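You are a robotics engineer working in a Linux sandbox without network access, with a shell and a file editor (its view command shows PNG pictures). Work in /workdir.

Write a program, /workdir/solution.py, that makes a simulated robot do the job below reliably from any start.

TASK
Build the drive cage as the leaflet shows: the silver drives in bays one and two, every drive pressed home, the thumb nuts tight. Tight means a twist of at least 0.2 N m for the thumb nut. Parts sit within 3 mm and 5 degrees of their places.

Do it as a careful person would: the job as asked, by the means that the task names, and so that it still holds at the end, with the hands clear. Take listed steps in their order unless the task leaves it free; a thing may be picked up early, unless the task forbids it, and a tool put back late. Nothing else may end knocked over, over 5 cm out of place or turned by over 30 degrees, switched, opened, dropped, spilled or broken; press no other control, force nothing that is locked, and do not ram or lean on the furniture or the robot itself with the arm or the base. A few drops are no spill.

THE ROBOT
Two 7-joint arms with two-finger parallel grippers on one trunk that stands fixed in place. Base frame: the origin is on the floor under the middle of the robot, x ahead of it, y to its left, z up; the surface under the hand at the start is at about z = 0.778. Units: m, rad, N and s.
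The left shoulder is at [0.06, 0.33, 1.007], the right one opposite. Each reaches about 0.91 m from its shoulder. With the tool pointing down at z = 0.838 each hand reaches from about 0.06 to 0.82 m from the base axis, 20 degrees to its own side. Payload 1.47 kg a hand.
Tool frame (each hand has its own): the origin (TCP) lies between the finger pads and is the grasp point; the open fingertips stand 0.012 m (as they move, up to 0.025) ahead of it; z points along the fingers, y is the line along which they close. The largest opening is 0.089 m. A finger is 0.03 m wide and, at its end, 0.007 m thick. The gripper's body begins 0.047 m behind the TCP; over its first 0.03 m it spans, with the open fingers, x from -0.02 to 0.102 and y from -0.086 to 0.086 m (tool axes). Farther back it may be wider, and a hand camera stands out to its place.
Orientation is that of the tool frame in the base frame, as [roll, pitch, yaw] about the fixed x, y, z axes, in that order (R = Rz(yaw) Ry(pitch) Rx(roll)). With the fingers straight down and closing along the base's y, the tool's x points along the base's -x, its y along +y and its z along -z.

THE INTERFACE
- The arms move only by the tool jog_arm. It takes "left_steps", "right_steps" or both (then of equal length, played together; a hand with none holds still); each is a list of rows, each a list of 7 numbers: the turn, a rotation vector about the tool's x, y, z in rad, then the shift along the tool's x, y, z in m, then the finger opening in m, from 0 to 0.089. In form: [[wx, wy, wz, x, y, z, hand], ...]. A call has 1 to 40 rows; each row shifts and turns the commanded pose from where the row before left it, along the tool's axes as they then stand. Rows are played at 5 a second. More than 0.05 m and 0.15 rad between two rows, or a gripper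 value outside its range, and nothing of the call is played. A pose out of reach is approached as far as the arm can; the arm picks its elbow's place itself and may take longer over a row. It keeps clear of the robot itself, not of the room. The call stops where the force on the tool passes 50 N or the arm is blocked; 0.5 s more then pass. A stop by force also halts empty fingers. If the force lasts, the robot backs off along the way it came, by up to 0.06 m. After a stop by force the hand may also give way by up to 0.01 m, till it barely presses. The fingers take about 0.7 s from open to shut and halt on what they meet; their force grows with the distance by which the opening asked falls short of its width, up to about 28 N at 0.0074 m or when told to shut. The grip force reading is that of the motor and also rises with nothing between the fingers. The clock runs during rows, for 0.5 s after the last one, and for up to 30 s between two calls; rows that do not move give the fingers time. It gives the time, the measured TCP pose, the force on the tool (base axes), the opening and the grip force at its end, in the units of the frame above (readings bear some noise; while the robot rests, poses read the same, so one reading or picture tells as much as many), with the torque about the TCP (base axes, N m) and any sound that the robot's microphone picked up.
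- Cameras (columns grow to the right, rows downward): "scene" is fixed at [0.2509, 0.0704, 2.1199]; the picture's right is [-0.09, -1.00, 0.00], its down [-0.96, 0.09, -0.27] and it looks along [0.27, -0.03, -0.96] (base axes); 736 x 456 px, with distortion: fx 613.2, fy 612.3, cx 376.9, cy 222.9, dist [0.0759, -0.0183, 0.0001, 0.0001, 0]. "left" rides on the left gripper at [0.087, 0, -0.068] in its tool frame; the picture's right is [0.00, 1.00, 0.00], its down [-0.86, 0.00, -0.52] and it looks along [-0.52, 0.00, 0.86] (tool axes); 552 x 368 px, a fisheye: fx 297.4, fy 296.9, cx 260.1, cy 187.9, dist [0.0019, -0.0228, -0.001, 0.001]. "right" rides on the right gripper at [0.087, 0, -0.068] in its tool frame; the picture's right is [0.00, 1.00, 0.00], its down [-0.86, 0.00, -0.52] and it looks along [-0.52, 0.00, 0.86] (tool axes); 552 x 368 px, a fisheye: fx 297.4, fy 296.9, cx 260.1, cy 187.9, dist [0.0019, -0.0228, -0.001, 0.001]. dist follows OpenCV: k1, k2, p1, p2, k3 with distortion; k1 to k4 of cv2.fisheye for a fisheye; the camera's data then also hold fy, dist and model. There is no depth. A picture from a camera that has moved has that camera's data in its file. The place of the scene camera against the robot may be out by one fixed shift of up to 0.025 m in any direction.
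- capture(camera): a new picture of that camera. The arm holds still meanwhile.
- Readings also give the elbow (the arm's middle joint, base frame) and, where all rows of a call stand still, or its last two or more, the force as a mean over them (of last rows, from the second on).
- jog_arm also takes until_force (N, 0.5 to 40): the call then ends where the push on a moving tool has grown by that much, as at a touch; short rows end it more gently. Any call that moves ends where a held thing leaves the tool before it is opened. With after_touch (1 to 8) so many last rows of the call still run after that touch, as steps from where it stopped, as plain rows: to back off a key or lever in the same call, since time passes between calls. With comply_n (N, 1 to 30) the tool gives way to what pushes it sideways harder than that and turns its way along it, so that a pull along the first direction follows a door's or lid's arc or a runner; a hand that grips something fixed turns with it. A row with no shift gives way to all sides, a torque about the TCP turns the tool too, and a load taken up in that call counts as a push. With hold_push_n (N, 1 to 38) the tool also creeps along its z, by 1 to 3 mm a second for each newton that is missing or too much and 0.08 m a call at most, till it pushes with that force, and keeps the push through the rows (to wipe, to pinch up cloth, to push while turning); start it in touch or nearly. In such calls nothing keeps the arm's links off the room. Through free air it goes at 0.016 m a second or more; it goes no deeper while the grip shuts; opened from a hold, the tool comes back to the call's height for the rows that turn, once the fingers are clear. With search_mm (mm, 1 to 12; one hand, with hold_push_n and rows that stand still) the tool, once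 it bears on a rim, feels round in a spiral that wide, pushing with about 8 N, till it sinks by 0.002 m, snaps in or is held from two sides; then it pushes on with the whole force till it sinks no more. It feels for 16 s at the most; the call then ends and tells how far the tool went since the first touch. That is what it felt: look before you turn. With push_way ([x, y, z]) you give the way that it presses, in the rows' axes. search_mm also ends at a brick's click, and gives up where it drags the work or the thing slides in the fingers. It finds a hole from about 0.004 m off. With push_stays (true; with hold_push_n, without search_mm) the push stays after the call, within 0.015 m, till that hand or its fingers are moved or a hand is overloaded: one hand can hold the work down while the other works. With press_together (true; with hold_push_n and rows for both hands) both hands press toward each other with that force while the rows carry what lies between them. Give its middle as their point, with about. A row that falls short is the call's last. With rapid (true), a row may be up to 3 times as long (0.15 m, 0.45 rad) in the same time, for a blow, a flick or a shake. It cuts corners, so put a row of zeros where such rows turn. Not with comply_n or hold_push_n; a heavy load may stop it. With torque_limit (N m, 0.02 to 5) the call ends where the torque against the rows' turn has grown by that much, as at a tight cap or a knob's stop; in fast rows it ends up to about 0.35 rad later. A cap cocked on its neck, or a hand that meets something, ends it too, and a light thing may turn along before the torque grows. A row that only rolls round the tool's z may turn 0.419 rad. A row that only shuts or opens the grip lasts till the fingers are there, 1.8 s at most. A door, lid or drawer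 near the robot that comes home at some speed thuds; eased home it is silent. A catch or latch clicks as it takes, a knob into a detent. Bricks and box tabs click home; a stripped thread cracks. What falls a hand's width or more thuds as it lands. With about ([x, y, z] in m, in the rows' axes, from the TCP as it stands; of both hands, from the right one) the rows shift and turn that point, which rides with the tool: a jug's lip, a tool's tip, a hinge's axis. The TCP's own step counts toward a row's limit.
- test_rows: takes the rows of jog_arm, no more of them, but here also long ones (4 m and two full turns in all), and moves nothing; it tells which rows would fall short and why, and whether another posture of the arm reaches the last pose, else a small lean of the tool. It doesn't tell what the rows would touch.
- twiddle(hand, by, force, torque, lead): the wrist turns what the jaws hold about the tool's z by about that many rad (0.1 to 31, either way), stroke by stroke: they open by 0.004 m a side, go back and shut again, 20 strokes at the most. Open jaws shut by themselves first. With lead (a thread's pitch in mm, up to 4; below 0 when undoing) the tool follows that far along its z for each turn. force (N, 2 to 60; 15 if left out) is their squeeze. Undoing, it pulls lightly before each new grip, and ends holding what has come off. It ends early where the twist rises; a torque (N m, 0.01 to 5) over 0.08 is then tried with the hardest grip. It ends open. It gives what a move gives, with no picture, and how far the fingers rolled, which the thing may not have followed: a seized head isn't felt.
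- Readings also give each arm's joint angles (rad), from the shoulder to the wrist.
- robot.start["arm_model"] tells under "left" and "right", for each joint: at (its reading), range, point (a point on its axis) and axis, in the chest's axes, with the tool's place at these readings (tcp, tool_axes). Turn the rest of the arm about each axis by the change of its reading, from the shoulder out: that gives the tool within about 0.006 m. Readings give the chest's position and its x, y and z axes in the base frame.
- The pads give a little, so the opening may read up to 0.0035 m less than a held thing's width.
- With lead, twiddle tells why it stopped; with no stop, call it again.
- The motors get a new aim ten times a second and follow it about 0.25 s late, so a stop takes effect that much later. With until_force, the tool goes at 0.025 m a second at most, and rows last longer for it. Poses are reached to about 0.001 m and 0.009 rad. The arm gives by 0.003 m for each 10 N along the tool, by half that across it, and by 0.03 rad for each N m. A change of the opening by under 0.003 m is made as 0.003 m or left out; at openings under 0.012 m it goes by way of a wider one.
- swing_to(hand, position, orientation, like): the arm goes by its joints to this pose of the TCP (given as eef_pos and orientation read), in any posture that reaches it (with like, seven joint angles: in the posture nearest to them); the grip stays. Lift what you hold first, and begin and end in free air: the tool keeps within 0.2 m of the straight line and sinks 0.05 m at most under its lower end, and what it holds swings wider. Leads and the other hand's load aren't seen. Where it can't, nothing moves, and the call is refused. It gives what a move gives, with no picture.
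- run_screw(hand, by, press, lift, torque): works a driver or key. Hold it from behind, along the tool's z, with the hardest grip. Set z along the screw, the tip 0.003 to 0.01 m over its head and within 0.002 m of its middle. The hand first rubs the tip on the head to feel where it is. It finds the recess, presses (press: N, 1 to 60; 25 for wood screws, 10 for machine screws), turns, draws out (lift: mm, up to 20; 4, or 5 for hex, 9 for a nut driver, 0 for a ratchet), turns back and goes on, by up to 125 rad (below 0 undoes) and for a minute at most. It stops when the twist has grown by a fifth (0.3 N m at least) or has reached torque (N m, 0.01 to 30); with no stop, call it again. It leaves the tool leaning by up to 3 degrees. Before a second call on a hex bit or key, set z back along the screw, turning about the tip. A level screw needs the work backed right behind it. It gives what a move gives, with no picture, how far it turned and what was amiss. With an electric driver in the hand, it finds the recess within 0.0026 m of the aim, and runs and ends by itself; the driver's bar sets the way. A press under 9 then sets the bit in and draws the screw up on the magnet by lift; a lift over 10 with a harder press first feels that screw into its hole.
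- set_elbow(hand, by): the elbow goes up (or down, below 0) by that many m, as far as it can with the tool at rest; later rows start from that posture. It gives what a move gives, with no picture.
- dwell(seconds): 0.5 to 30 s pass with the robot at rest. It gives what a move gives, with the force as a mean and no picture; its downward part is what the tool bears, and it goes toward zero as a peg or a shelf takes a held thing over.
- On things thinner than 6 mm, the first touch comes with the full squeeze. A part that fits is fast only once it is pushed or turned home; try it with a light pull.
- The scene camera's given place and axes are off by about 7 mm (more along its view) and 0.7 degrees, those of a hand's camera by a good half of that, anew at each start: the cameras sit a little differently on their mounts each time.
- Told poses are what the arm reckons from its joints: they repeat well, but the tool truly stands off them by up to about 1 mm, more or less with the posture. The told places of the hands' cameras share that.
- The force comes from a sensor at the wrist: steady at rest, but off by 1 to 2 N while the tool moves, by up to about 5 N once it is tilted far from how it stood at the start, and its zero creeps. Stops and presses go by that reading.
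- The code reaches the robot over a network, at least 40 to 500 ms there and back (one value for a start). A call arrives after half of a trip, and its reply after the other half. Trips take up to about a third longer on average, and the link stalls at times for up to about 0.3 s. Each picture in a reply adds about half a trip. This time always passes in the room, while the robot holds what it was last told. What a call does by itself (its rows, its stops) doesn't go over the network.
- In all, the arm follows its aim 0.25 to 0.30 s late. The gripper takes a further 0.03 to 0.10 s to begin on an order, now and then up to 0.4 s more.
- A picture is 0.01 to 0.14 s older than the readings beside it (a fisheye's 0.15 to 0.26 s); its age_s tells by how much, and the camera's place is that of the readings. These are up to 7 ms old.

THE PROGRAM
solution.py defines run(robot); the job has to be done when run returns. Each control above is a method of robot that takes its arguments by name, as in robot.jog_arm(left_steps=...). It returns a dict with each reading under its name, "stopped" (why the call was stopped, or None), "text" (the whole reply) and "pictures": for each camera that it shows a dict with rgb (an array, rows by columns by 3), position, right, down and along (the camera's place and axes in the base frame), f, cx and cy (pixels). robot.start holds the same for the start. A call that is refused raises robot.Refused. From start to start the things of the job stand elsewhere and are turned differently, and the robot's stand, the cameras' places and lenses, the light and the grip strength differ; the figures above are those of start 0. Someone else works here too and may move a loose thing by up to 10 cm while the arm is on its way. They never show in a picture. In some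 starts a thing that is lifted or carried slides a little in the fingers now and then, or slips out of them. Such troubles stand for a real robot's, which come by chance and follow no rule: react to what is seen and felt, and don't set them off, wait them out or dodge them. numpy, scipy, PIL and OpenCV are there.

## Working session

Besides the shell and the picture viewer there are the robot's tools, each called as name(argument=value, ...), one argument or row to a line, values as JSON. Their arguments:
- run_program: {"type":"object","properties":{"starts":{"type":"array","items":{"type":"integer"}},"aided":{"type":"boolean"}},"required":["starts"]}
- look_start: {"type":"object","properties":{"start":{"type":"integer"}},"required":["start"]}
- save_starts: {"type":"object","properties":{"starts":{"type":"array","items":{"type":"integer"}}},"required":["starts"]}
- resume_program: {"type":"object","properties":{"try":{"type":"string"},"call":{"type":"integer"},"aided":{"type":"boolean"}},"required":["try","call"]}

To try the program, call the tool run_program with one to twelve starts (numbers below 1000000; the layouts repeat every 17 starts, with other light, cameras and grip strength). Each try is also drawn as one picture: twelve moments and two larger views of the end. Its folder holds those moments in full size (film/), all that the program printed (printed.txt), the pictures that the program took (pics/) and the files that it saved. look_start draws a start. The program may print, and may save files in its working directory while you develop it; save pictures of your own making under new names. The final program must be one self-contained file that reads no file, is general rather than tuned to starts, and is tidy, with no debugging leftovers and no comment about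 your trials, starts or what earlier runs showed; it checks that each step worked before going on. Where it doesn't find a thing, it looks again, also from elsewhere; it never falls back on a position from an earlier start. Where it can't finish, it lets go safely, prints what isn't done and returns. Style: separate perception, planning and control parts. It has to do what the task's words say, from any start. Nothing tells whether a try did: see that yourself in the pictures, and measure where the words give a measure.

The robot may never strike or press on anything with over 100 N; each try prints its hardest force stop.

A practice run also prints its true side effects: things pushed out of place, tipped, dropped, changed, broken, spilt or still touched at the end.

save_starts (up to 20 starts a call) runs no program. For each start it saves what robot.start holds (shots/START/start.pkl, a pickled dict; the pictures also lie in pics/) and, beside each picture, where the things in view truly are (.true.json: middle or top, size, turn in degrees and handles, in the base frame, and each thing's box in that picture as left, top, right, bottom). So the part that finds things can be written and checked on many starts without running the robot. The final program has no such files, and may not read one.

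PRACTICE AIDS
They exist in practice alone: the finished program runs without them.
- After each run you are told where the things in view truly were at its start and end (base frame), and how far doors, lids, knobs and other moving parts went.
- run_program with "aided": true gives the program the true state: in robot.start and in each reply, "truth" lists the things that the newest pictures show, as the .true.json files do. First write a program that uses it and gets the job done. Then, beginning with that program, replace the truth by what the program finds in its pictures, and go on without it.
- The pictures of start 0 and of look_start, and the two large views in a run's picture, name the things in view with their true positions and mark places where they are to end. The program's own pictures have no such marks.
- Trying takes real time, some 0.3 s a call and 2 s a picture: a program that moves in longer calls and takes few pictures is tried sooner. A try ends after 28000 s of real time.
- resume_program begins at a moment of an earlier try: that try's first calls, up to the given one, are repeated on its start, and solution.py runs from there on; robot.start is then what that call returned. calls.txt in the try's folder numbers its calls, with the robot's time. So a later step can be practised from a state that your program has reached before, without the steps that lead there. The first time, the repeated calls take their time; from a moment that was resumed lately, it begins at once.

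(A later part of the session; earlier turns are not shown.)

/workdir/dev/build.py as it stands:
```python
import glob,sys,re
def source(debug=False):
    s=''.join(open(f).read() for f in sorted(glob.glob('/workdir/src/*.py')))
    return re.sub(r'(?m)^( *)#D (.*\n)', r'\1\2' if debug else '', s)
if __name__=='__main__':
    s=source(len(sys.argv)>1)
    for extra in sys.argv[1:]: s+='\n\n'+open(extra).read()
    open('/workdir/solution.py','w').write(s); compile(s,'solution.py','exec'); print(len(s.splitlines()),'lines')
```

run_program(
  starts=[510,511,512,513,514,515,516,517,518,519],
  aided=false,
)

```text
start 510: the program ran to its end; ended at 1749 s after 838 calls; force stops 0; side effects: none; picture: runs/051_start510/film.png
truly, at the start (base frame, m): cage floor middle [0.62, 0.027, 0.843], turned 172.0 degrees; backplane middle [0.755, 0.01, 0.793], turned -90.0 degrees; grooved wall middle [0.704, -0.195, 0.837], turned -90.0 degrees; grooved wall middle [0.756, -0.195, 0.837], turned 90.0 degrees; divider middle [0.59, 0.335, 0.822], turned -90.0 degrees; divider middle [0.59, 0.299, 0.822], turned -90.0 degrees; divider middle [0.59, 0.263, 0.822], turned -90.0 degrees; divider middle [0.59, 0.227, 0.822], turned -90.0 degrees; divider middle [0.59, 0.191, 0.822], turned -90.0 degrees; divider middle [0.59, 0.155, 0.822], turned -90.0 degrees; cage cover middle [0.597, -0.173, 0.792], turned -89.0 degrees; flash drive middle [0.715, 0.199, 0.832], turned -90.0 degrees; flash drive middle [0.715, 0.337, 0.832], turned -90.0 degrees; disk drive middle [0.715, 0.153, 0.832], turned -90.0 degrees; disk drive middle [0.715, 0.245, 0.832], turned -90.0 degrees; disk drive middle [0.715, 0.291, 0.832], turned -90.0 degrees
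truly, at the end (base frame, m): cage floor middle [0.422, 0.089, 0.843], turned -90.0 degrees; backplane middle [0.422, 0.09, 0.793], turned -90.0 degrees; grooved wall middle [0.464, 0.09, 0.839], turned 90.0 degrees; grooved wall middle [0.379, 0.09, 0.839], turned -90.0 degrees; divider middle [0.422, 0.04, 0.838], turned -90.0 degrees; divider middle [0.422, 0.14, 0.838], turned -90.0 degrees; cage cover middle [0.422, 0.09, 0.908], turned -90.0 degrees; flash drive middle [0.422, 0.13, 0.843], turned -90.0 degrees; flash drive middle [0.422, 0.11, 0.843], turned -90.0 degrees; disk drive middle [0.422, 0.09, 0.843], turned -90.0 degrees; disk drive middle [0.422, 0.07, 0.843], turned -91.0 degrees; disk drive middle [0.422, 0.05, 0.843], turned -90.0 degrees; thumb nut middle [0.464, 0.155, 0.904], turned -70.0 degrees; thumb nut middle [0.38, 0.156, 0.904], turned 69.0 degrees; thumb nut middle [0.38, 0.024, 0.904], turned 143.0 degrees; thumb nut middle [0.464, 0.023, 0.904], turned -70.0 degrees
The cage is built, with its drives pressed home and its nuts tight.

start 511: the program ran to its end; ended at 1878 s after 830 calls; force stops 0; side effects: none; picture: runs/051_start511/film.png
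truly, at the start (base frame, m): cage floor middle [0.381, -0.001, 0.843], turned -98.0 degrees; backplane middle [0.657, 0.013, 0.793], turned -91.0 degrees; grooved wall middle [0.604, -0.195, 0.837], turned -90.0 degrees; grooved wall middle [0.656, -0.195, 0.837], turned 90.0 degrees; divider middle [0.49, 0.335, 0.822], turned -90.0 degrees; divider middle [0.49, 0.299, 0.822], turned -90.0 degrees; divider middle [0.49, 0.263, 0.822], turned -90.0 degrees; divider middle [0.49, 0.227, 0.822], turned -90.0 degrees; divider middle [0.49, 0.191, 0.822], turned -90.0 degrees; divider middle [0.49, 0.155, 0.822], turned -90.0 degrees; cage cover middle [0.405, -0.255, 0.792], turned -157.0 degrees; flash drive middle [0.615, 0.199, 0.832], turned -90.0 degrees; flash drive middle [0.615, 0.337, 0.832], turned -90.0 degrees; disk drive middle [0.615, 0.153, 0.832], turned -90.0 degrees; disk drive middle [0.615, 0.245, 0.832], turned -90.0 degrees; disk drive middle [0.615, 0.291, 0.832], turned -90.0 degrees
truly, at the end (base frame, m): cage floor middle [0.381, -0.001, 0.843], turned -97.0 degrees; backplane middle [0.382, -0.001, 0.793], turned -97.0 degrees; grooved wall middle [0.424, -0.005, 0.839], turned 83.0 degrees; grooved wall middle [0.339, 0.005, 0.839], turned -97.0 degrees; divider middle [0.376, -0.05, 0.838], turned -97.0 degrees; divider middle [0.389, 0.05, 0.838], turned -97.0 degrees; cage cover middle [0.382, 0.0, 0.908], turned -97.0 degrees; flash drive middle [0.387, 0.039, 0.843], turned -97.0 degrees; flash drive middle [0.384, 0.019, 0.843], turned -97.0 degrees; disk drive middle [0.382, -0.001, 0.843], turned -97.0 degrees; disk drive middle [0.379, -0.02, 0.843], turned -97.0 degrees; disk drive middle [0.377, -0.04, 0.843], turned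 -97.0 degrees; thumb nut middle [0.432, 0.059, 0.904], turned 36.0 degrees; thumb nut middle [0.331, -0.061, 0.904], turned -33.0 degrees; thumb nut middle [0.415, -0.071, 0.904], turned -107.0 degrees; thumb nut middle [0.348, 0.07, 0.904], turned -9.0 degrees
Trying again: the nut slipped out of the right hand.
The cage is built, with its drives pressed home and its nuts tight.

start 512: the program ran to its end; ended at 1857 s after 801 calls; force stops 0; side effects: none; picture: runs/051_start512/film.png
truly, at the start (base frame, m): cage floor middle [0.547, 0.038, 0.843], turned -90.0 degrees; backplane middle [0.662, 0.052, 0.793], turned -87.0 degrees; grooved wall middle [0.604, -0.145, 0.837], turned -90.0 degrees; grooved wall middle [0.656, -0.145, 0.837], turned 90.0 degrees; divider middle [0.49, 0.385, 0.822], turned -90.0 degrees; divider middle [0.49, 0.349, 0.822], turned -90.0 degrees; divider middle [0.49, 0.313, 0.822], turned -90.0 degrees; divider middle [0.49, 0.277, 0.822], turned -90.0 degrees; divider middle [0.49, 0.241, 0.822], turned -90.0 degrees; divider middle [0.49, 0.205, 0.822], turned -90.0 degrees; cage cover middle [0.481, -0.18, 0.792], turned -97.0 degrees; flash drive middle [0.615, 0.249, 0.832], turned -90.0 degrees; flash drive middle [0.615, 0.387, 0.832], turned -90.0 degrees; disk drive middle [0.615, 0.203, 0.832], turned -90.0 degrees; disk drive middle [0.615, 0.295, 0.832], turned -90.0 degrees; disk drive middle [0.615, 0.341, 0.832], turned -90.0 degrees
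truly, at the end (base frame, m): cage floor middle [0.331, 0.136, 0.843], turned -91.0 degrees; backplane middle [0.331, 0.136, 0.793], turned -91.0 degrees; grooved wall middle [0.374, 0.136, 0.839], turned 89.0 degrees; grooved wall middle [0.288, 0.137, 0.839], turned -91.0 degrees; divider middle [0.331, 0.086, 0.838], turned -91.0 degrees; divider middle [0.332, 0.187, 0.838], turned -91.0 degrees; cage cover middle [0.331, 0.137, 0.908], turned -91.0 degrees; flash drive middle [0.331, 0.176, 0.843], turned -91.0 degrees; flash drive middle [0.331, 0.156, 0.843], turned -91.0 degrees; disk drive middle [0.331, 0.136, 0.843], turned -91.0 degrees; disk drive middle [0.331, 0.116, 0.843], turned -90.0 degrees; disk drive middle [0.33, 0.096, 0.843], turned -91.0 degrees; thumb nut middle [0.29, 0.203, 0.904], turned 154.0 degrees; thumb nut middle [0.288, 0.071, 0.904], turned -86.0 degrees; thumb nut middle [0.372, 0.07, 0.904], turned 40.0 degrees; thumb nut middle [0.374, 0.202, 0.904], turned 82.0 degrees
The cage is built, with its drives pressed home and its nuts tight.

start 513: the program ran to its end; ended at 1648 s after 776 calls; force stops 0; side effects: none; picture: runs/051_start513/film.png
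truly, at the start (base frame, m): cage floor middle [0.612, -0.056, 0.843], turned 91.0 degrees; backplane middle [0.755, -0.04, 0.793], turned -90.0 degrees; grooved wall middle [0.704, -0.245, 0.837], turned -90.0 degrees; grooved wall middle [0.756, -0.245, 0.837], turned 90.0 degrees; divider middle [0.59, 0.285, 0.822], turned -90.0 degrees; divider middle [0.59, 0.249, 0.822], turned -90.0 degrees; divider middle [0.59, 0.213, 0.822], turned -90.0 degrees; divider middle [0.59, 0.177, 0.822], turned -90.0 degrees; divider middle [0.59, 0.141, 0.822], turned -90.0 degrees; divider middle [0.59, 0.105, 0.822], turned -90.0 degrees; cage cover middle [0.627, -0.441, 0.792], turned -149.0 degrees; flash drive middle [0.715, 0.149, 0.832], turned -90.0 degrees; flash drive middle [0.715, 0.287, 0.832], turned -90.0 degrees; disk drive middle [0.715, 0.103, 0.832], turned -90.0 degrees; disk drive middle [0.715, 0.195, 0.832], turned -90.0 degrees; disk drive middle [0.715, 0.241, 0.832], turned -90.0 degrees
truly, at the end (base frame, m): cage floor middle [0.422, 0.001, 0.843], turned -89.0 degrees; backplane middle [0.422, 0.001, 0.793], turned -89.0 degrees; grooved wall middle [0.464, 0.002, 0.839], turned 91.0 degrees; grooved wall middle [0.379, 0.001, 0.839], turned -89.0 degrees; divider middle [0.422, -0.048, 0.838], turned -89.0 degrees; divider middle [0.422, 0.052, 0.838], turned -90.0 degrees; cage cover middle [0.422, 0.002, 0.908], turned -89.0 degrees; flash drive middle [0.421, 0.041, 0.843], turned -89.0 degrees; flash drive middle [0.422, 0.021, 0.843], turned -89.0 degrees; disk drive middle [0.422, 0.001, 0.843], turned -89.0 degrees; disk drive middle [0.422, -0.019, 0.843], turned -89.0 degrees; disk drive middle [0.422, -0.039, 0.843], turned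 -89.0 degrees; thumb nut middle [0.464, -0.064, 0.904], turned 127.0 degrees; thumb nut middle [0.463, 0.068, 0.904], turned 112.0 degrees; thumb nut middle [0.38, -0.065, 0.904], turned -178.0 degrees; thumb nut middle [0.379, 0.067, 0.904], turned -135.0 degrees
The cage is built, with its drives pressed home and its nuts tight.

start 514: the program ran to its end; ended at 1888 s after 910 calls; force stops 0; side effects: none; picture: runs/051_start514/film.png
truly, at the start (base frame, m): cage floor middle [0.506, 0.079, 0.843], turned 6.0 degrees; backplane middle [0.66, 0.049, 0.793], turned -79.0 degrees; grooved wall middle [0.604, -0.145, 0.837], turned -90.0 degrees; grooved wall middle [0.656, -0.145, 0.837], turned 90.0 degrees; divider middle [0.49, 0.385, 0.822], turned -90.0 degrees; divider middle [0.49, 0.349, 0.822], turned -90.0 degrees; divider middle [0.49, 0.313, 0.822], turned -90.0 degrees; divider middle [0.49, 0.277, 0.822], turned -90.0 degrees; divider middle [0.49, 0.241, 0.822], turned -90.0 degrees; divider middle [0.49, 0.205, 0.822], turned -90.0 degrees; cage cover middle [0.504, -0.192, 0.792], turned -81.0 degrees; flash drive middle [0.615, 0.249, 0.832], turned -90.0 degrees; flash drive middle [0.615, 0.387, 0.832], turned -90.0 degrees; disk drive middle [0.615, 0.203, 0.832], turned -90.0 degrees; disk drive middle [0.615, 0.295, 0.832], turned -90.0 degrees; disk drive middle [0.615, 0.341, 0.832], turned -90.0 degrees
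truly, at the end (base frame, m): cage floor middle [0.36, 0.018, 0.843], turned -90.0 degrees; backplane middle [0.361, 0.018, 0.793], turned -90.0 degrees; grooved wall middle [0.403, 0.018, 0.839], turned 90.0 degrees; grooved wall middle [0.318, 0.018, 0.839], turned -90.0 degrees; divider middle [0.361, -0.032, 0.838], turned -90.0 degrees; divider middle [0.361, 0.069, 0.838], turned -90.0 degrees; cage cover middle [0.361, 0.018, 0.908], turned -90.0 degrees; flash drive middle [0.361, 0.058, 0.843], turned -90.0 degrees; flash drive middle [0.361, 0.038, 0.843], turned -90.0 degrees; disk drive middle [0.361, 0.018, 0.843], turned -90.0 degrees; disk drive middle [0.361, -0.002, 0.843], turned -91.0 degrees; disk drive middle [0.361, -0.022, 0.843], turned -90.0 degrees; thumb nut middle [0.318, 0.084, 0.904], turned 95.0 degrees; thumb nut middle [0.402, 0.084, 0.904], turned -22.0 degrees; thumb nut middle [0.318, -0.048, 0.904], turned 158.0 degrees; thumb nut middle [0.402, -0.048, 0.904], turned 86.0 degrees
Trying again: the black drive slipped out of the left hand.
The cage is built, with its drives pressed home and its nuts tight.

start 515: the program ran to its end; ended at 1997 s after 918 calls; force stops 0; side effects: none; picture: runs/051_start515/film.png
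truly, at the start (base frame, m): cage floor middle [0.446, 0.1, 0.843], turned 171.0 degrees; backplane middle [0.712, 0.097, 0.793], turned -95.0 degrees; grooved wall middle [0.654, -0.095, 0.837], turned -90.0 degrees; grooved wall middle [0.706, -0.095, 0.837], turned 90.0 degrees; divider middle [0.54, 0.435, 0.822], turned -90.0 degrees; divider middle [0.54, 0.399, 0.822], turned -90.0 degrees; divider middle [0.54, 0.363, 0.822], turned -90.0 degrees; divider middle [0.54, 0.327, 0.822], turned -90.0 degrees; divider middle [0.54, 0.291, 0.822], turned -90.0 degrees; divider middle [0.54, 0.255, 0.822], turned -90.0 degrees; cage cover middle [0.472, -0.083, 0.792], turned -98.0 degrees; flash drive middle [0.665, 0.299, 0.832], turned -90.0 degrees; flash drive middle [0.665, 0.437, 0.832], turned -90.0 degrees; disk drive middle [0.665, 0.253, 0.832], turned -90.0 degrees; disk drive middle [0.665, 0.345, 0.832], turned -90.0 degrees; disk drive middle [0.665, 0.391, 0.832], turned -90.0 degrees
truly, at the end (base frame, m): cage floor middle [0.368, 0.129, 0.843], turned -87.0 degrees; backplane middle [0.368, 0.129, 0.793], turned -87.0 degrees; grooved wall middle [0.411, 0.131, 0.839], turned 93.0 degrees; grooved wall middle [0.325, 0.127, 0.839], turned -87.0 degrees; divider middle [0.371, 0.08, 0.838], turned -87.0 degrees; divider middle [0.366, 0.18, 0.838], turned -87.0 degrees; cage cover middle [0.369, 0.129, 0.908], turned -87.0 degrees; flash drive middle [0.366, 0.169, 0.843], turned -88.0 degrees; flash drive middle [0.367, 0.149, 0.843], turned -87.0 degrees; disk drive middle [0.368, 0.129, 0.843], turned -87.0 degrees; disk drive middle [0.369, 0.109, 0.843], turned -87.0 degrees; disk drive middle [0.37, 0.089, 0.843], turned -87.0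 degrees; thumb nut middle [0.329, 0.061, 0.904], turned 110.0 degrees; thumb nut middle [0.323, 0.193, 0.904], turned 140.0 degrees; thumb nut middle [0.413, 0.066, 0.904], turned 89.0 degrees; thumb nut middle [0.407, 0.197, 0.904], turned 133.0 degrees
Trying again: the backplane slipped out of the left hand.
Trying again: the black drive slipped out of the left hand.
The cage is built, with its drives pressed home and its nuts tight.

start 516: the program ran to its end; ended at 2168 s after 932 calls; force stops 0; side effects: none; picture: runs/051_start516/film.png
truly, at the start (base frame, m): cage floor middle [0.39, 0.059, 0.843], turned 96.0 degrees; backplane middle [0.655, 0.06, 0.793], turned -90.0 degrees; grooved wall middle [0.604, -0.145, 0.837], turned -90.0 degrees; grooved wall middle [0.656, -0.145, 0.837], turned 90.0 degrees; divider middle [0.49, 0.385, 0.822], turned -90.0 degrees; divider middle [0.49, 0.349, 0.822], turned -90.0 degrees; divider middle [0.49, 0.313, 0.822], turned -90.0 degrees; divider middle [0.49, 0.277, 0.822], turned -90.0 degrees; divider middle [0.49, 0.241, 0.822], turned -90.0 degrees; divider middle [0.49, 0.205, 0.822], turned -90.0 degrees; cage cover middle [0.426, -0.133, 0.792], turned -2.0 degrees; flash drive middle [0.615, 0.249, 0.832], turned -90.0 degrees; flash drive middle [0.615, 0.387, 0.832], turned -90.0 degrees; disk drive middle [0.615, 0.203, 0.832], turned -90.0 degrees; disk drive middle [0.615, 0.295, 0.832], turned -90.0 degrees; disk drive middle [0.615, 0.341, 0.832], turned -90.0 degrees
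truly, at the end (base frame, m): cage floor middle [0.417, 0.046, 0.843], turned -90.0 degrees; backplane middle [0.417, 0.046, 0.793], turned -90.0 degrees; grooved wall middle [0.459, 0.047, 0.839], turned 90.0 degrees; grooved wall middle [0.374, 0.046, 0.839], turned -90.0 degrees; divider middle [0.418, -0.004, 0.838], turned -89.0 degrees; divider middle [0.417, 0.096, 0.838], turned -90.0 degrees; cage cover middle [0.417, 0.047, 0.908], turned 90.0 degrees; flash drive middle [0.417, 0.086, 0.843], turned -89.0 degrees; flash drive middle [0.417, 0.066, 0.843], turned -90.0 degrees; disk drive middle [0.417, 0.046, 0.843], turned -88.0 degrees; disk drive middle [0.417, 0.026, 0.843], turned -89.0 degrees; disk drive middle [0.417, 0.006, 0.843], turned -88.0 degrees; thumb nut middle [0.459, -0.019, 0.904], turned 94.0 degrees; thumb nut middle [0.374, 0.112, 0.904], turned 54.0 degrees; thumb nut middle [0.458, 0.113, 0.904], turned -153.0 degrees; thumb nut middle [0.375, -0.02, 0.904], turned 110.0 degrees
Trying again: the backplane slipped out of the left hand.
Trying again: the backplane slipped out of the left hand.
Trying again: the nut slipped out of the right hand.
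The cage is built, with its drives pressed home and its nuts tight.

start 517: the program ran to its end; ended at 2552 s after 1113 calls; force stops 0; side effects: none; picture: runs/051_start517/film.png
truly, at the start (base frame, m): cage floor middle [0.469, 0.056, 0.843], turned 4.0 degrees; backplane middle [0.652, 0.024, 0.793], turned -85.0 degrees; grooved wall middle [0.604, -0.195, 0.837], turned -90.0 degrees; grooved wall middle [0.656, -0.195, 0.837], turned 90.0 degrees; divider middle [0.49, 0.335, 0.822], turned -90.0 degrees; divider middle [0.49, 0.299, 0.822], turned -90.0 degrees; divider middle [0.49, 0.263, 0.822], turned -90.0 degrees; divider middle [0.49, 0.227, 0.822], turned -90.0 degrees; divider middle [0.49, 0.191, 0.822], turned -90.0 degrees; divider middle [0.49, 0.155, 0.822], turned -90.0 degrees; cage cover middle [0.353, -0.216, 0.792], turned 133.0 degrees; flash drive middle [0.615, 0.199, 0.832], turned -90.0 degrees; flash drive middle [0.615, 0.337, 0.832], turned -90.0 degrees; disk drive middle [0.615, 0.153, 0.832], turned -90.0 degrees; disk drive middle [0.615, 0.245, 0.832], turned -90.0 degrees; disk drive middle [0.615, 0.291, 0.832], turned -90.0 degrees
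truly, at the end (base frame, m): cage floor middle [0.332, 0.179, 0.843], turned -91.0 degrees; backplane middle [0.332, 0.179, 0.793], turned -90.0 degrees; grooved wall middle [0.375, 0.179, 0.839], turned 89.0 degrees; grooved wall middle [0.289, 0.18, 0.839], turned -91.0 degrees; divider middle [0.332, 0.129, 0.838], turned -91.0 degrees; cage cover middle [0.332, 0.179, 0.908], turned 89.0 degrees; flash drive middle [0.332, 0.219, 0.843], turned -90.0 degrees; flash drive middle [0.332, 0.199, 0.843], turned -90.0 degrees; disk drive middle [0.332, 0.179, 0.843], turned -90.0 degrees; disk drive middle [0.332, 0.159, 0.843], turned -90.0 degrees; disk drive middle [0.332, 0.139, 0.843], turned -90.0 degrees; thumb nut middle [0.291, 0.246, 0.904], turned -115.0 degrees; thumb nut middle [0.373, 0.113, 0.904], turned 94.0 degrees; thumb nut middle [0.375, 0.245, 0.904], turned 101.0 degrees; thumb nut middle [0.289, 0.114, 0.904], turned -54.0 degrees
Trying again: the black drive does not sit at its height.
The cage is built, with its drives pressed home and its nuts tight.

start 518: the program ran to its end; ended at 1745 s after 813 calls; force stops 0; side effects: none; picture: runs/051_start518/film.png
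truly, at the start (base frame, m): cage floor middle [0.488, 0.025, 0.843], turned -71.0 degrees; backplane middle [0.655, 0.003, 0.793], turned -92.0 degrees; grooved wall middle [0.604, -0.195, 0.837], turned -90.0 degrees; grooved wall middle [0.656, -0.195, 0.837], turned 90.0 degrees; divider middle [0.49, 0.335, 0.822], turned -90.0 degrees; divider middle [0.49, 0.299, 0.822], turned -90.0 degrees; divider middle [0.49, 0.263, 0.822], turned -90.0 degrees; divider middle [0.49, 0.227, 0.822], turned -90.0 degrees; divider middle [0.49, 0.191, 0.822], turned -90.0 degrees; divider middle [0.49, 0.155, 0.822], turned -90.0 degrees; cage cover middle [0.346, -0.159, 0.792], turned 8.0 degrees; flash drive middle [0.615, 0.199, 0.832], turned -90.0 degrees; flash drive middle [0.615, 0.337, 0.832], turned -90.0 degrees; disk drive middle [0.615, 0.153, 0.832], turned -90.0 degrees; disk drive middle [0.615, 0.245, 0.832], turned -90.0 degrees; disk drive middle [0.615, 0.291, 0.832], turned -90.0 degrees
truly, at the end (base frame, m): cage floor middle [0.331, 0.029, 0.843], turned -90.0 degrees; backplane middle [0.331, 0.028, 0.793], turned -90.0 degrees; grooved wall middle [0.373, 0.028, 0.839], turned 90.0 degrees; grooved wall middle [0.289, 0.028, 0.839], turned -90.0 degrees; divider middle [0.331, -0.022, 0.838], turned -90.0 degrees; divider middle [0.331, 0.078, 0.838], turned -90.0 degrees; cage cover middle [0.331, 0.028, 0.908], turned 90.0 degrees; flash drive middle [0.331, 0.068, 0.843], turned -90.0 degrees; flash drive middle [0.331, 0.048, 0.843], turned -90.0 degrees; disk drive middle [0.331, 0.028, 0.843], turned -90.0 degrees; disk drive middle [0.331, 0.008, 0.843], turned -89.0 degrees; disk drive middle [0.331, -0.012, 0.843], turned -90.0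 degrees; thumb nut middle [0.373, -0.037, 0.904], turned -90.0 degrees; thumb nut middle [0.288, 0.095, 0.904], turned 50.0 degrees; thumb nut middle [0.289, -0.037, 0.904], turned -88.0 degrees; thumb nut middle [0.372, 0.095, 0.904], turned -14.0 degrees
Trying again: the nut is not where it was.
The cage is built, with its drives pressed home and its nuts tight.

start 519: the program ran to its end; ended at 2009 s after 780 calls; force stops 0; side effects: none; picture: runs/051_start519/film.png
truly, at the start (base frame, m): cage floor middle [0.523, 0.046, 0.843], turned 170.0 degrees; backplane middle [0.662, 0.045, 0.793], turned -88.0 degrees; grooved wall middle [0.604, -0.145, 0.837], turned -90.0 degrees; grooved wall middle [0.656, -0.145, 0.837], turned 90.0 degrees; divider middle [0.49, 0.385, 0.822], turned -90.0 degrees; divider middle [0.49, 0.349, 0.822], turned -90.0 degrees; divider middle [0.49, 0.313, 0.822], turned -90.0 degrees; divider middle [0.49, 0.277, 0.822], turned -90.0 degrees; divider middle [0.49, 0.241, 0.822], turned -90.0 degrees; divider middle [0.49, 0.205, 0.822], turned -90.0 degrees; cage cover middle [0.438, -0.196, 0.792], turned 78.0 degrees; flash drive middle [0.615, 0.249, 0.832], turned -90.0 degrees; flash drive middle [0.615, 0.387, 0.832], turned -90.0 degrees; disk drive middle [0.615, 0.203, 0.832], turned -90.0 degrees; disk drive middle [0.615, 0.295, 0.832], turned -90.0 degrees; disk drive middle [0.615, 0.341, 0.832], turned -90.0 degrees
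truly, at the end (base frame, m): cage floor middle [0.461, 0.031, 0.843], turned -91.0 degrees; backplane middle [0.462, 0.031, 0.793], turned -91.0 degrees; grooved wall middle [0.504, 0.03, 0.839], turned 89.0 degrees; grooved wall middle [0.419, 0.032, 0.839], turned -91.0 degrees; divider middle [0.46, -0.019, 0.838], turned -91.0 degrees; divider middle [0.463, 0.081, 0.838], turned -91.0 degrees; cage cover middle [0.461, 0.031, 0.908], turned 89.0 degrees; flash drive middle [0.463, 0.071, 0.843], turned -91.0 degrees; flash drive middle [0.462, 0.051, 0.843], turned -91.0 degrees; disk drive middle [0.462, 0.031, 0.843], turned -92.0 degrees; disk drive middle [0.461, 0.011, 0.843], turned -91.0 degrees; disk drive middle [0.461, -0.009, 0.843], turned -91.0 degrees; thumb nut middle [0.418, -0.034, 0.904], turned -25.0 degrees; thumb nut middle [0.421, 0.098, 0.904], turned 7.0 degrees; thumb nut middle [0.502, -0.036, 0.904], turned 125.0 degrees; thumb nut middle [0.505, 0.096, 0.904], turned -91.0 degrees
The cage is built, with its drives pressed home and its nuts tight.
```

View /workdir/runs/051_start517/film.png

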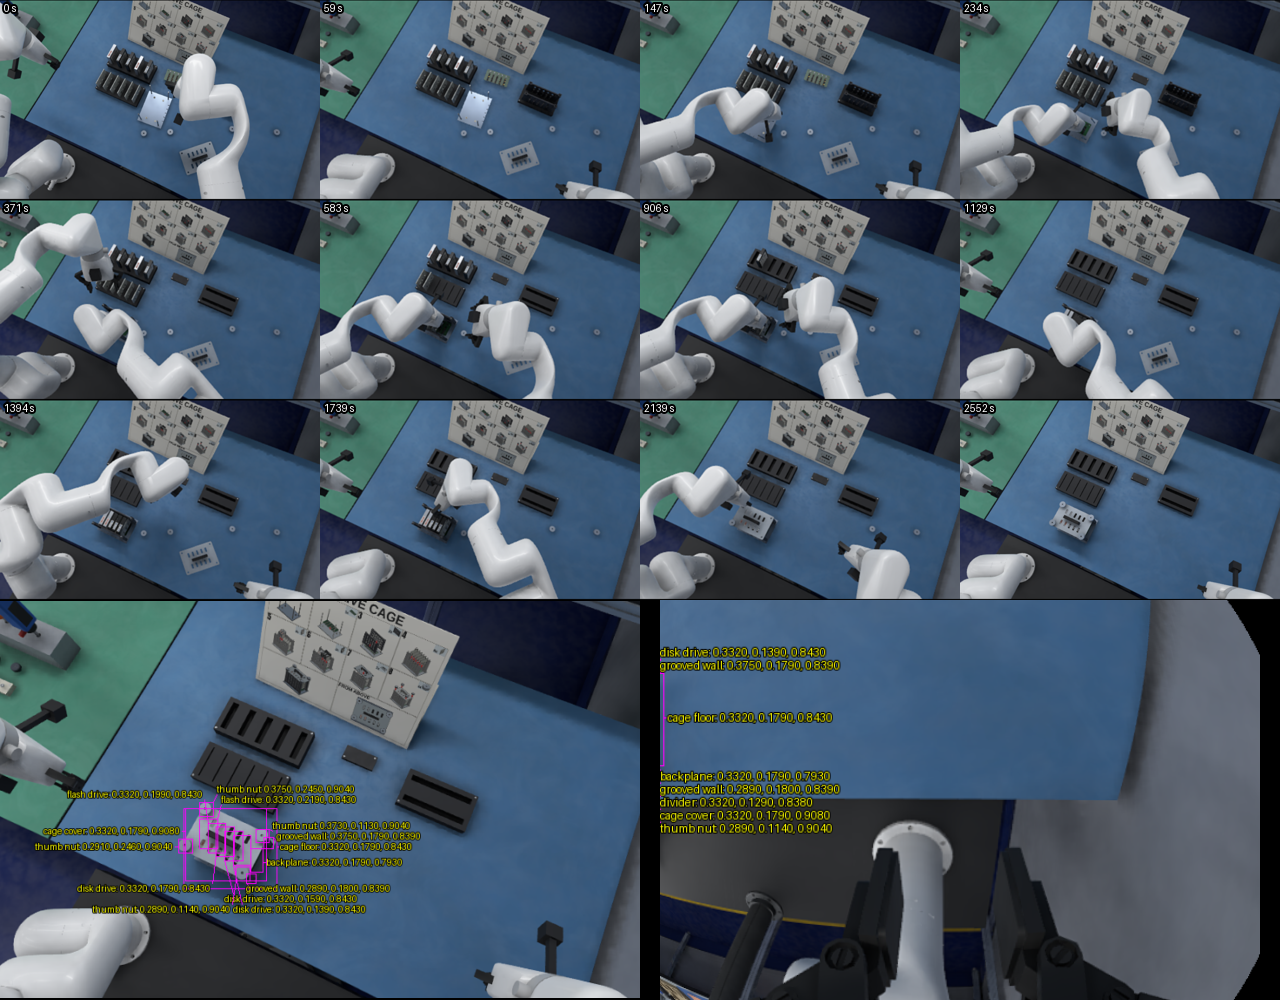

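```bash
cd /workdir; md5sum solution.py; ls runs/051_start517 | head; ls runs/051_start517/film; head -5 runs/051_start517/calls.txt | cut -c1-250; for s in 510 511 512 513 514 515 516 517 518 519; do echo "== $s"; grep -c twiddle runs/051_start$s/calls.txt; grep twiddle runs/051_start$s/calls.txt | cut -c1-260; done
```

```text
98b6b74ceb88051a19255374fe6801bf  solution.py
calls.txt
film
film.png
pics
printed.txt
solution.py
00_0s.png
01_59s.png
02_147s.png
03_234s.png
04_371s.png
05_583s.png
06_906s.png
07_1129s.png
08_1394s.png
09_1739s.png
10_2139s.png
11_2552s.png
1 1.0 s jog_arm
2 1.9 s jog_arm
3 6.1 s swing_to
4 7.3 s jog_arm
5 7.3 s capture
== 510
4
576 1210.8 s twiddle
678 1417.6 s twiddle
754 1575.0 s twiddle
826 1731.7 s twiddle
== 511
4
523 1181.6 s twiddle
598 1346.8 s twiddle
741 1683.7 s twiddle
820 1862.5 s twiddle
== 512
4
541 1270.8 s twiddle
641 1486.2 s twiddle
710 1661.1 s twiddle
789 1837.5 s twiddle
== 513
4
535 1162.5 s twiddle
601 1306.6 s twiddle
691 1482.8 s twiddle
766 1633.2 s twiddle
== 514
4
629 1348.0 s twiddle
738 1556.6 s twiddle
819 1716.9 s twiddle
898 1870.9 s twiddle
== 515
4
652 1474.9 s twiddle
749 1682.6 s twiddle
835 1833.7 s twiddle
906 1980.7 s twiddle
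== 516
4
641 1524.8 s twiddle
721 1694.7 s twiddle
803 1864.2 s twiddle
918 2146.8 s twiddle
== 517
4
869 2078.9 s twiddle
959 2259.6 s twiddle
1026 2390.3 s twiddle
1091 2527.6 s twiddle
== 518
4
576 1260.6 s twiddle
639 1401.6 s twiddle
719 1565.3 s twiddle
801 1727.6 s twiddle
== 519
4
544 1426.7 s twiddle
619 1619.9 s twiddle
701 1815.9 s twiddle
768 1986.6 s twiddle
```

```bash
cd /workdir && cat runs/051_start517/printed.txt | cut -c1-300 | head -20; awk '{print $1,$2,$4}' runs/051_start517/calls.txt | sed -n 395,800p | awk '{printf "%s:%s:%s  ", $1,$2,substr($3,1,4); if (NR%10==0) print ""}'; echo; ls runs/051_start517/pics | grep png | wc -l; ls runs/051_start517/pics | grep png | tr '\n' ' ' | cut -c1-6000; cat dev/mont.py
```

```text
Trying again: the black drive does not sit at its height.
The cage is built, with its drives pressed home and its nuts tight.
395:825.7:capt  396:825.8:capt  397:828.0:jog_  398:828.1:capt  399:828.2:capt  400:829.6:jog_  401:833.3:jog_  402:836.7:jog_  403:837.7:jog_  404:839.6:jog_  
405:839.7:capt  406:839.8:capt  407:842.7:jog_  408:844.7:jog_  409:847.3:jog_  410:849.3:jog_  411:858.4:jog_  412:866.5:jog_  413:866.6:capt  414:867.7:swin  
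415:871.3:jog_  416:871.3:capt  417:874.4:jog_  418:875.1:jog_  419:876.1:jog_  420:878.9:jog_  421:884.9:jog_  422:885.0:capt  423:885.0:capt  424:887.2:jog_  
425:887.3:capt  426:887.4:capt  427:888.8:jog_  428:892.5:jog_  429:895.9:jog_  430:896.9:jog_  431:899.0:jog_  432:899.1:capt  433:899.2:capt  434:901.4:jog_  
435:903.2:jog_  436:905.8:jog_  437:922.5:jog_  438:925.1:jog_  439:941.9:jog_  440:944.4:jog_  441:946.4:jog_  442:949.0:jog_  443:949.0:capt  444:953.0:jog_  
445:953.0:capt  446:955.9:jog_  447:956.6:jog_  448:957.6:jog_  449:960.4:jog_  450:967.4:jog_  451:967.5:capt  452:967.6:capt  453:969.8:jog_  454:969.8:capt  
455:969.9:capt  456:971.3:jog_  457:975.3:jog_  458:978.7:jog_  459:979.6:jog_  460:981.8:jog_  461:981.9:capt  462:982.0:capt  463:984.5:jog_  464:986.3:jog_  
465:988.9:jog_  466:1005.6:jog_  467:1008.2:jog_  468:1025.0:jog_  469:1027.6:jog_  470:1029.5:jog_  471:1030.3:jog_  472:1031.1:jog_  473:1036.5:jog_  474:1037.5:swin  
475:1040.0:jog_  476:1042.2:jog_  477:1042.3:capt  478:1046.1:jog_  479:1046.2:capt  480:1051.8:jog_  481:1051.8:capt  482:1060.1:jog_  483:1061.2:swin  484:1065.0:jog_  
485:1066.0:swin  486:1070.5:jog_  487:1070.6:capt  488:1071.5:swin  489:1077.9:jog_  490:1078.0:capt  491:1079.2:swin  492:1084.0:jog_  493:1084.0:capt  494:1091.5:jog_  
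495:1091.5:capt  496:1094.0:jog_  497:1095.5:swin  498:1103.5:jog_  499:1104.5:swin  500:1106.1:jog_  501:1107.0:swin  502:1108.0:jog_  503:1109.1:swin  504:1110.1:jog_  
505:1111.1:swin  506:1115.3:jog_  507:1115.4:capt  508:1116.5:swin  509:1120.7:jog_  510:1120.8:capt  511:1129.5:jog_  512:1132.5:jog_  513:1132.5:capt  514:1139.2:jog_  
515:1139.2:capt  516:1143.2:jog_  517:1143.3:capt  518:1150.1:jog_  519:1150.2:capt  520:1188.8:jog_  521:1189.7:jog_  522:1190.8:swin  523:1192.9:jog_  524:1193.9:swin  
525:1195.3:jog_  526:1196.3:swin  527:1200.7:jog_  528:1200.7:capt  529:1202.9:jog_  530:1204.1:swin  531:1206.5:jog_  532:1206.5:capt  533:1210.8:jog_  534:1211.8:swin  
535:1213.4:jog_  536:1214.3:swin  537:1215.9:jog_  538:1216.9:swin  539:1219.3:jog_  540:1219.4:capt  541:1220.5:jog_  542:1221.5:jog_  543:1222.5:jog_  544:1223.6:jog_  
545:1224.6:jog_  546:1225.6:swin  547:1234.2:jog_  548:1241.4:jog_  549:1241.4:capt  550:1247.9:jog_  551:1247.9:capt  552:1252.4:jog_  553:1252.4:capt  554:1257.7:jog_  
555:1258.9:swin  556:1261.7:jog_  557:1261.7:capt  558:1270.4:jog_  559:1271.8:jog_  560:1272.8:swin  561:1274.1:jog_  562:1275.1:swin  563:1276.6:jog_  564:1277.7:swin  
565:1282.6:jog_  566:1282.7:capt  567:1287.3:jog_  568:1287.4:capt  569:1296.1:jog_  570:1302.0:jog_  571:1302.1:capt  572:1306.7:jog_  573:1306.8:capt  574:1311.6:jog_  
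575:1311.7:capt  576:1314.9:jog_  577:1314.9:capt  578:1322.4:jog_  579:1322.4:capt  580:1361.0:jog_  581:1361.8:jog_  582:1362.8:swin  583:1365.2:jog_  584:1366.2:swin  
585:1369.2:jog_  586:1369.2:capt  587:1370.2:swin  588:1373.6:jog_  589:1373.7:capt  590:1376.5:jog_  591:1376.5:capt  592:1383.4:jog_  593:1383.4:capt  594:1388.1:jog_  
595:1388.1:capt  596:1393.5:jog_  597:1393.6:capt  598:1398.2:jog_  599:1398.3:capt  600:1404.5:jog_  601:1404.6:capt  602:1407.8:jog_  603:1408.7:swin  604:1410.1:jog_  
605:1411.1:swin  606:1412.6:jog_  607:1414.7:jog_  608:1415.7:swin  609:1417.5:jog_  610:1417.5:capt  611:1420.8:jog_  612:1420.8:capt  613:1423.9:jog_  614:1423.9:capt  
615:1430.8:jog_  616:1430.8:capt  617:1435.6:jog_  618:1435.7:capt  619:1441.1:jog_  620:1441.2:capt  621:1446.0:jog_  622:1446.1:capt  623:1452.1:jog_  624:1452.2:capt  
625:1485.5:jog_  626:1486.5:swin  627:1487.8:jog_  628:1490.0:jog_  629:1491.0:swin  630:1492.5:jog_  631:1493.6:swin  632:1497.0:jog_  633:1497.0:capt  634:1500.9:jog_  
635:1500.9:capt  636:1506.4:jog_  637:1506.4:capt  638:1507.4:swin  639:1515.2:jog_  640:1516.2:swin  641:1520.5:jog_  642:1521.5:swin  643:1526.1:jog_  644:1526.2:capt  
645:1532.6:jog_  646:1532.7:capt  647:1536.9:jog_  648:1537.0:capt  649:1544.0:jog_  650:1544.1:capt  651:1545.5:swin  652:1554.0:jog_  653:1555.4:jog_  654:1557.0:jog_  
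655:1557.9:swin  656:1559.1:jog_  657:1560.1:swin  658:1565.0:jog_  659:1565.1:capt  660:1566.4:swin  661:1571.0:jog_  662:1571.0:capt  663:1579.9:jog_  664:1582.9:jog_  
665:1582.9:capt  666:1588.0:jog_  667:1588.0:capt  668:1591.2:jog_  669:1591.3:capt  670:1598.3:jog_  671:1598.4:capt  672:1637.0:jog_  673:1638.2:jog_  674:1639.2:swin  
675:1641.6:jog_  676:1642.6:swin  677:1644.2:jog_  678:1645.2:swin  679:1649.6:jog_  680:1649.6:capt  681:1654.9:jog_  682:1654.9:capt  683:1663.6:jog_  684:1668.8:jog_  
685:1668.8:capt  686:1675.1:jog_  687:1675.2:capt  688:1679.8:jog_  689:1679.8:capt  690:1684.9:jog_  691:1686.0:swin  692:1688.8:jog_  693:1688.8:capt  694:1697.3:jog_  
695:1698.9:jog_  696:1699.8:swin  697:1701.0:jog_  698:1702.0:swin  699:1703.3:jog_  700:1704.3:swin  701:1709.5:jog_  702:1709.6:capt  703:1714.2:jog_  704:1714.3:capt  
705:1722.9:jog_  706:1729.1:jog_  707:1729.2:capt  708:1733.8:jog_  709:1733.8:capt  710:1738.7:jog_  711:1738.7:capt  712:1742.2:jog_  713:1742.2:capt  714:1749.9:jog_  
715:1749.9:capt  716:1785.5:jog_  717:1787.4:jog_  718:1790.0:jog_  719:1791.9:jog_  720:1800.9:jog_  721:1801.8:jog_  722:1801.9:capt  723:1802.9:swin  724:1804.9:jog_  
725:1809.3:jog_  726:1810.4:swin  727:1812.2:jog_  728:1813.2:swin  729:1814.9:jog_  730:1815.9:swin  731:1817.7:jog_  732:1819.3:jog_  733:1820.2:swin  734:1821.2:jog_  
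735:1822.1:swin  736:1823.1:jog_  737:1824.0:swin  738:1827.0:jog_  739:1828.3:swin  740:1830.7:jog_  741:1830.8:capt  742:1833.6:jog_  743:1834.3:jog_  744:1835.3:jog_  
745:1837.1:jog_  746:1845.8:jog_  747:1846.9:swin  748:1848.7:jog_  749:1851.1:jog_  750:1852.1:swin  751:1857.7:jog_  752:1857.7:capt  753:1857.8:capt  754:1860.0:jog_  
755:1860.1:capt  756:1860.2:capt  757:1861.5:jog_  758:1863.3:jog_  759:1864.3:jog_  760:1865.2:jog_  761:1867.4:jog_  762:1867.5:capt  763:1867.6:capt  764:1869.4:jog_  
765:1871.3:jog_  766:1873.9:jog_  767:1890.7:jog_  768:1893.2:jog_  769:1895.2:jog_  770:1898.6:jog_  771:1899.5:swin  772:1901.1:jog_  773:1902.1:swin  774:1904.2:jog_  
775:1908.8:jog_  776:1908.9:capt  777:1910.9:jog_  778:1916.6:jog_  779:1917.5:swin  780:1918.7:jog_  781:1919.6:swin  782:1920.8:jog_  783:1921.7:swin  784:1923.3:jog_  
785:1924.2:swin  786:1926.0:jog_  787:1928.1:jog_  788:1929.2:swin  789:1930.5:jog_  790:1931.6:swin  791:1936.8:jog_  792:1936.8:capt  793:1940.2:jog_  794:1941.0:jog_  
795:1942.0:jog_  796:1943.6:jog_  797:1953.0:jog_  798:1953.8:jog_  799:1956.5:jog_  800:1957.5:swin  
248
000_left.png 000_right.png 000_scene.png 006_left.png 010_right.png 015_left.png 017_left.png 020_left.png 023_left.png 025_left.png 028_left.png 030_left.png 033_left.png 039_right.png 042_right.png 044_right.png 047_right.png 049_right.png 052_right.png 054_right.png 057_right.png 064_left.png 077_left.png 087_right.png 099_left.png 1032_left.png 1034_left.png 1037_right.png 1045_right.png 1046_left.png 1048_right.png 1049_left.png 1054_right.png 1055_left.png 1100_right.png 1102_left.png 1104_right.png 1112_right.png 1113_left.png 1115_right.png 1116_left.png 1121_right.png 1122_left.png 112_left.png 113_right.png 115_left.png 1166_right.png 116_right.png 123_left.png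 124_right.png 131_left.png 133_right.png 143_right.png 144_left.png 146_right.png 147_left.png 154_right.png 155_left.png 167_left.png 170_right.png 180_right.png 181_left.png 183_right.png 184_left.png 192_right.png 193_left.png 202_right.png 204_left.png 210_left.png 211_right.png 214_left.png 215_right.png 221_left.png 222_right.png 228_right.png 230_left.png 236_left.png 237_right.png 239_left.png 240_right.png 247_left.png 248_right.png 254_right.png 257_left.png 263_left.png 264_right.png 266_left.png 267_right.png 274_left.png 275_right.png 281_right.png 284_left.png 291_left.png 292_right.png 294_left.png 295_right.png 301_left.png 302_right.png 310_right.png 312_left.png 318_left.png 319_right.png 321_left.png 322_right.png 329_left.png 330_right.png 336_right.png 338_left.png 344_left.png 345_right.png 348_left.png 349_right.png 355_left.png 356_right.png 373_right.png 375_left.png 383_left.png 384_right.png 386_left.png 387_right.png 394_left.png 395_right.png 401_right.png 403_left.png 409_left.png 410_right.png 413_left.png 414_right.png 420_left.png 421_right.png 427_right.png 429_left.png 441_left.png 442_right.png 444_left.png 445_right.png 451_left.png 452_right.png 460_right.png 463_left.png 469_left.png 470_right.png 472_left.png 473_right.png 479_left.png 480_right.png 491_right.png 493_left.png 500_left.png 501_right.png 503_left.png 504_right.png 510_left.png 511_right.png 527_left.png 529_left.png 531_left.png 538_left.png 541_left.png 544_left.png 546_left.png 558_right.png 561_right.png 565_right.png 567_right.png 569_right.png 571_right.png 581_left.png 585_left.png 593_left.png 607_left.png 609_left.png 612_left.png 616_left.png 625_right.png 627_right.png 630_right.png 632_right.png 634_right.png 636_right.png 639_right.png 646_left.png 649_left.png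 651_left.png 653_left.png 655_left.png 658_left.png 660_left.png 662_left.png 671_right.png 673_right.png 675_right.png 677_right.png 679_right.png 681_right.png 683_right.png 685_right.png 695_left.png 697_left.png 699_left.png 706_left.png 708_left.png 710_left.png 712_left.png 722_right.png 725_right.png 728_right.png 730_right.png 732_right.png 734_right.png 744_left.png 746_left.png 749_left.png 751_left.png 753_left.png 757_left.png 766_right.png 768_right.png 771_right.png 773_right.png 776_right.png 778_right.png 780_right.png 787_right.png 807_left.png 818_left.png 819_right.png 821_left.png 822_right.png 828_left.png 829_right.png 842_right.png 859_left.png 875_left.png 876_right.png 878_left.png 879_right.png 884_left.png 885_right.png 940_left.png 946_right.png 955_left.png 969_left.png 970_right.png 972_left.png 973_right.png 979_left.png 980_right.png 
import sys,cv2,numpy as np
# mont.py out scale cols files...
out,sc,cols=sys.argv[1],float(sys.argv[2]),int(sys.argv[3]); fs=sys.argv[4:]
ims=[]
for f in fs:
    rot=f.endswith('@'); f=f.rstrip('@'); g=1
    if '^' in f: f,g=f.split('^'); g=float(g)
    crop=None
    if ':' in f: f,c=f.split(':'); crop=[int(v) for v in c.split(',')]
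    im=cv2.imread(f)
    if crop: im=im[crop[1]:crop[3],crop[0]:crop[2]]
    if g!=1: im=(255*(im/255.)**g).astype(np.uint8)
    if rot: im=im[::-1,::-1].copy()
    im=cv2.resize(im,None,fx=sc,fy=sc,interpolation=cv2.INTER_CUBIC)
    cv2.putText(im,f.split('/')[-1][:-4],(3,14),0,0.5,(0,255,255),1); ims.append(im)
H=max(i.shape[0] for i in ims);W=max(i.shape[1] for i in ims)
ims=[cv2.copyMakeBorder(i,0,H-i.shape[0],0,W-i.shape[1],0) for i in ims]
while len(ims)%cols: ims.append(ims[0]*0)
cv2.imwrite(out,np.vstack([np.hstack(ims[i:i+cols]) for i in range(0,len(ims),cols)]))
```

```bash
cd /workdir && P=runs/051_start517/pics; python3 dev/mont.py /tmp/m517.png 1.0 3 $P/510_left.png $P/511_right.png $P/527_left.png $P/529_left.png $P/531_left.png $P/538_left.png $P/558_right.png $P/561_right.png $P/780_right.png; cat dev/resume.py | head -60; cat dev/rec.py | head -80
```

```text
"""python3 dev/resume.py run call part_index [steps]: writes a solution.py that goes on from that call with that part lost"""
import sys,pickle,base64,subprocess
run,n,index=sys.argv[1],int(sys.argv[2]),int(sys.argv[3]); steps=int(sys.argv[4]) if len(sys.argv)>4 else 1
R=pickle.load(open(f'/workdir/runs/{run}/rec.pkl','rb')); s=[x for x in R['shots'] if x['n']>=n][0]
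st=pickle.load(open(f"/workdir/shots/{int(run.split('start')[1])%17}/start.pkl",'rb')); st={k:v for k,v in st.items() if k!='pictures'}
blob=base64.b64encode(pickle.dumps((st,{k:s[k] for k in('mounts','things','fitted')}))).decode()
open('/tmp/res.py','w').write(f'''
import base64 as _b
_ST,_S=_pickle.loads(_b.b64decode("{blob}"))
def shape_of(n): return stand_shape() if n=='stand' else empty_rack(n) if n in RACKS else leaflet_shape() if n=='leaflet' else KINDS[n].shape
_kin=Kinematics.__init__
def kin(self,start,side): _kin(self,start if 'arm_model' in start else _ST,side)
Kinematics.__init__=kin
def build(self):
    for a in self.arms:
        a.play([],rest=2); a.look(); a.camera.pose=_S['mounts'][a.side]
    scene=self.room.scene=Scene([Thing(n,shape_of(n),p) for n,p,h in _S['things']])
    for n,seat in _S['fitted']: scene.cage.shape=scene.cage.shape.joined(shape_of(n),seat); scene.fitted.append((n,seat))
    self.handler=Handler(self.motion); fitter=Fitter(self.handler); self.steps=self.steps[len(_S['fitted']):][:{steps}]
    part=scene.things[{index}]; self.lookout.look_for(part,self.steps[0][1])
    while self.steps:
        name,seat=self.steps[0]; part=part or min(scene.named(name), key=lambda part: apart(part.pose, scene.cage.pose)[0])
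        self.persist(functools.partial(fitter.fit,part,seat),part,seat); del self.steps[0]; part=None
Builder.build=build; Builder.TRIES=4
''')
subprocess.run(['python3','/workdir/dev/build.py','/workdir/dev/rec.py','/tmp/res.py'])
import pickle as _pickle, time as _time, os as _os
np.set_printoptions(precision=1,suppress=True,linewidth=200)
LOG=open('log.txt','w'); REC={'shots':[]}; NCALL=[0]; NOW=[0]; T0=_time.time(); BUILDER=[]
def log(*a): print(f'[{NCALL[0]} {NOW[0]:.0f}s]',*[np.array2string(x,precision=2) if isinstance(x,np.ndarray) and np.abs(x).max()<1 and len(x)==2 else x for x in a],file=LOG,flush=True)
def fmt(p): return f'({p[0,3]:.1f},{p[1,3]:.1f},{p[2,3]:.1f}) yaw {yaw_of(p):.1f} tilt {tilt_of(p):.1f}'
_call=Rig.call
def call(self,name,**a):
    NCALL[0]+=1
    r=_call(self,name,**a); NOW[0]=r.get('t',NOW[0]); self.reply=r
    for l in r['text'].splitlines():
        if 'heard' in l: log('    ',l[:80])
    if r.get('stopped') and 'as much as was asked' not in r['stopped']: log('     STOP',r['stopped'][:110])
    if name=='capture':
        B=BUILDER[-1] if BUILDER else None
        REC['shots'].append(dict(n=NCALL[0],side=a['camera'],tools={k:m.pose for k,m in self.arms.items()},widths={k:m.width for k,m in self.arms.items()},joints={k:m.joints for k,m in self.arms.items()},mounts={k:m.camera and m.camera.pose for k,m in self.arms.items()},truth=r.get('truth'),
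            things=B and B.room.scene and [(t.name,t.pose,t.holder) for t in B.room.scene.things],fitted=B and B.room.scene and list(getattr(B.room.scene,'fitted',[]))))
        _pickle.dump(REC,open('rec.pkl','wb'))
    return r
Rig.call=call
def truth_near(thing):
    key={'floor':'floor','wall':'wall','silver drive':'flash','black drive':'disk','nut':'nut'}.get(thing.name,thing.name)
    m=apply(thing.pose,thing.shape.middle()); T=[(np.array(t['centre'])*1e3-778*Z,t['yaw'],t['tilt']) for s in REC['shots'][-12:] for t in s['truth'] or [] if key in t['name']]
    return 'middle',m,'truth',min(T,key=lambda t:np.linalg.norm(t[0]-m),default=None)
def note_locate(thing,hints,count):
    REC.setdefault('locates',[]).append(dict(index=BUILDER[-1].room.scene.things.index(thing),hints=hints,ns=[s['n'] for s in REC['shots'][len(REC['shots'])-count:]])); _pickle.dump(REC,open('rec.pkl','wb'))
_init=Builder.__init__
def init(self,robot): _init(self,robot); BUILDER.append(self)
Builder.__init__=init
_run=run
def run(robot):
    log('env',_os.cpu_count(),_os.environ.get('OMP_NUM_THREADS'),_os.environ.get('OPENBLAS_NUM_THREADS'))
    try: _run(robot)
    except Exception:
        import traceback; log(traceback.format_exc()); print('EXC',traceback.format_exc().splitlines()[-1])
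    log('real %.0f cpu %.0f'%(_time.time()-T0,_time.process_time()))
```

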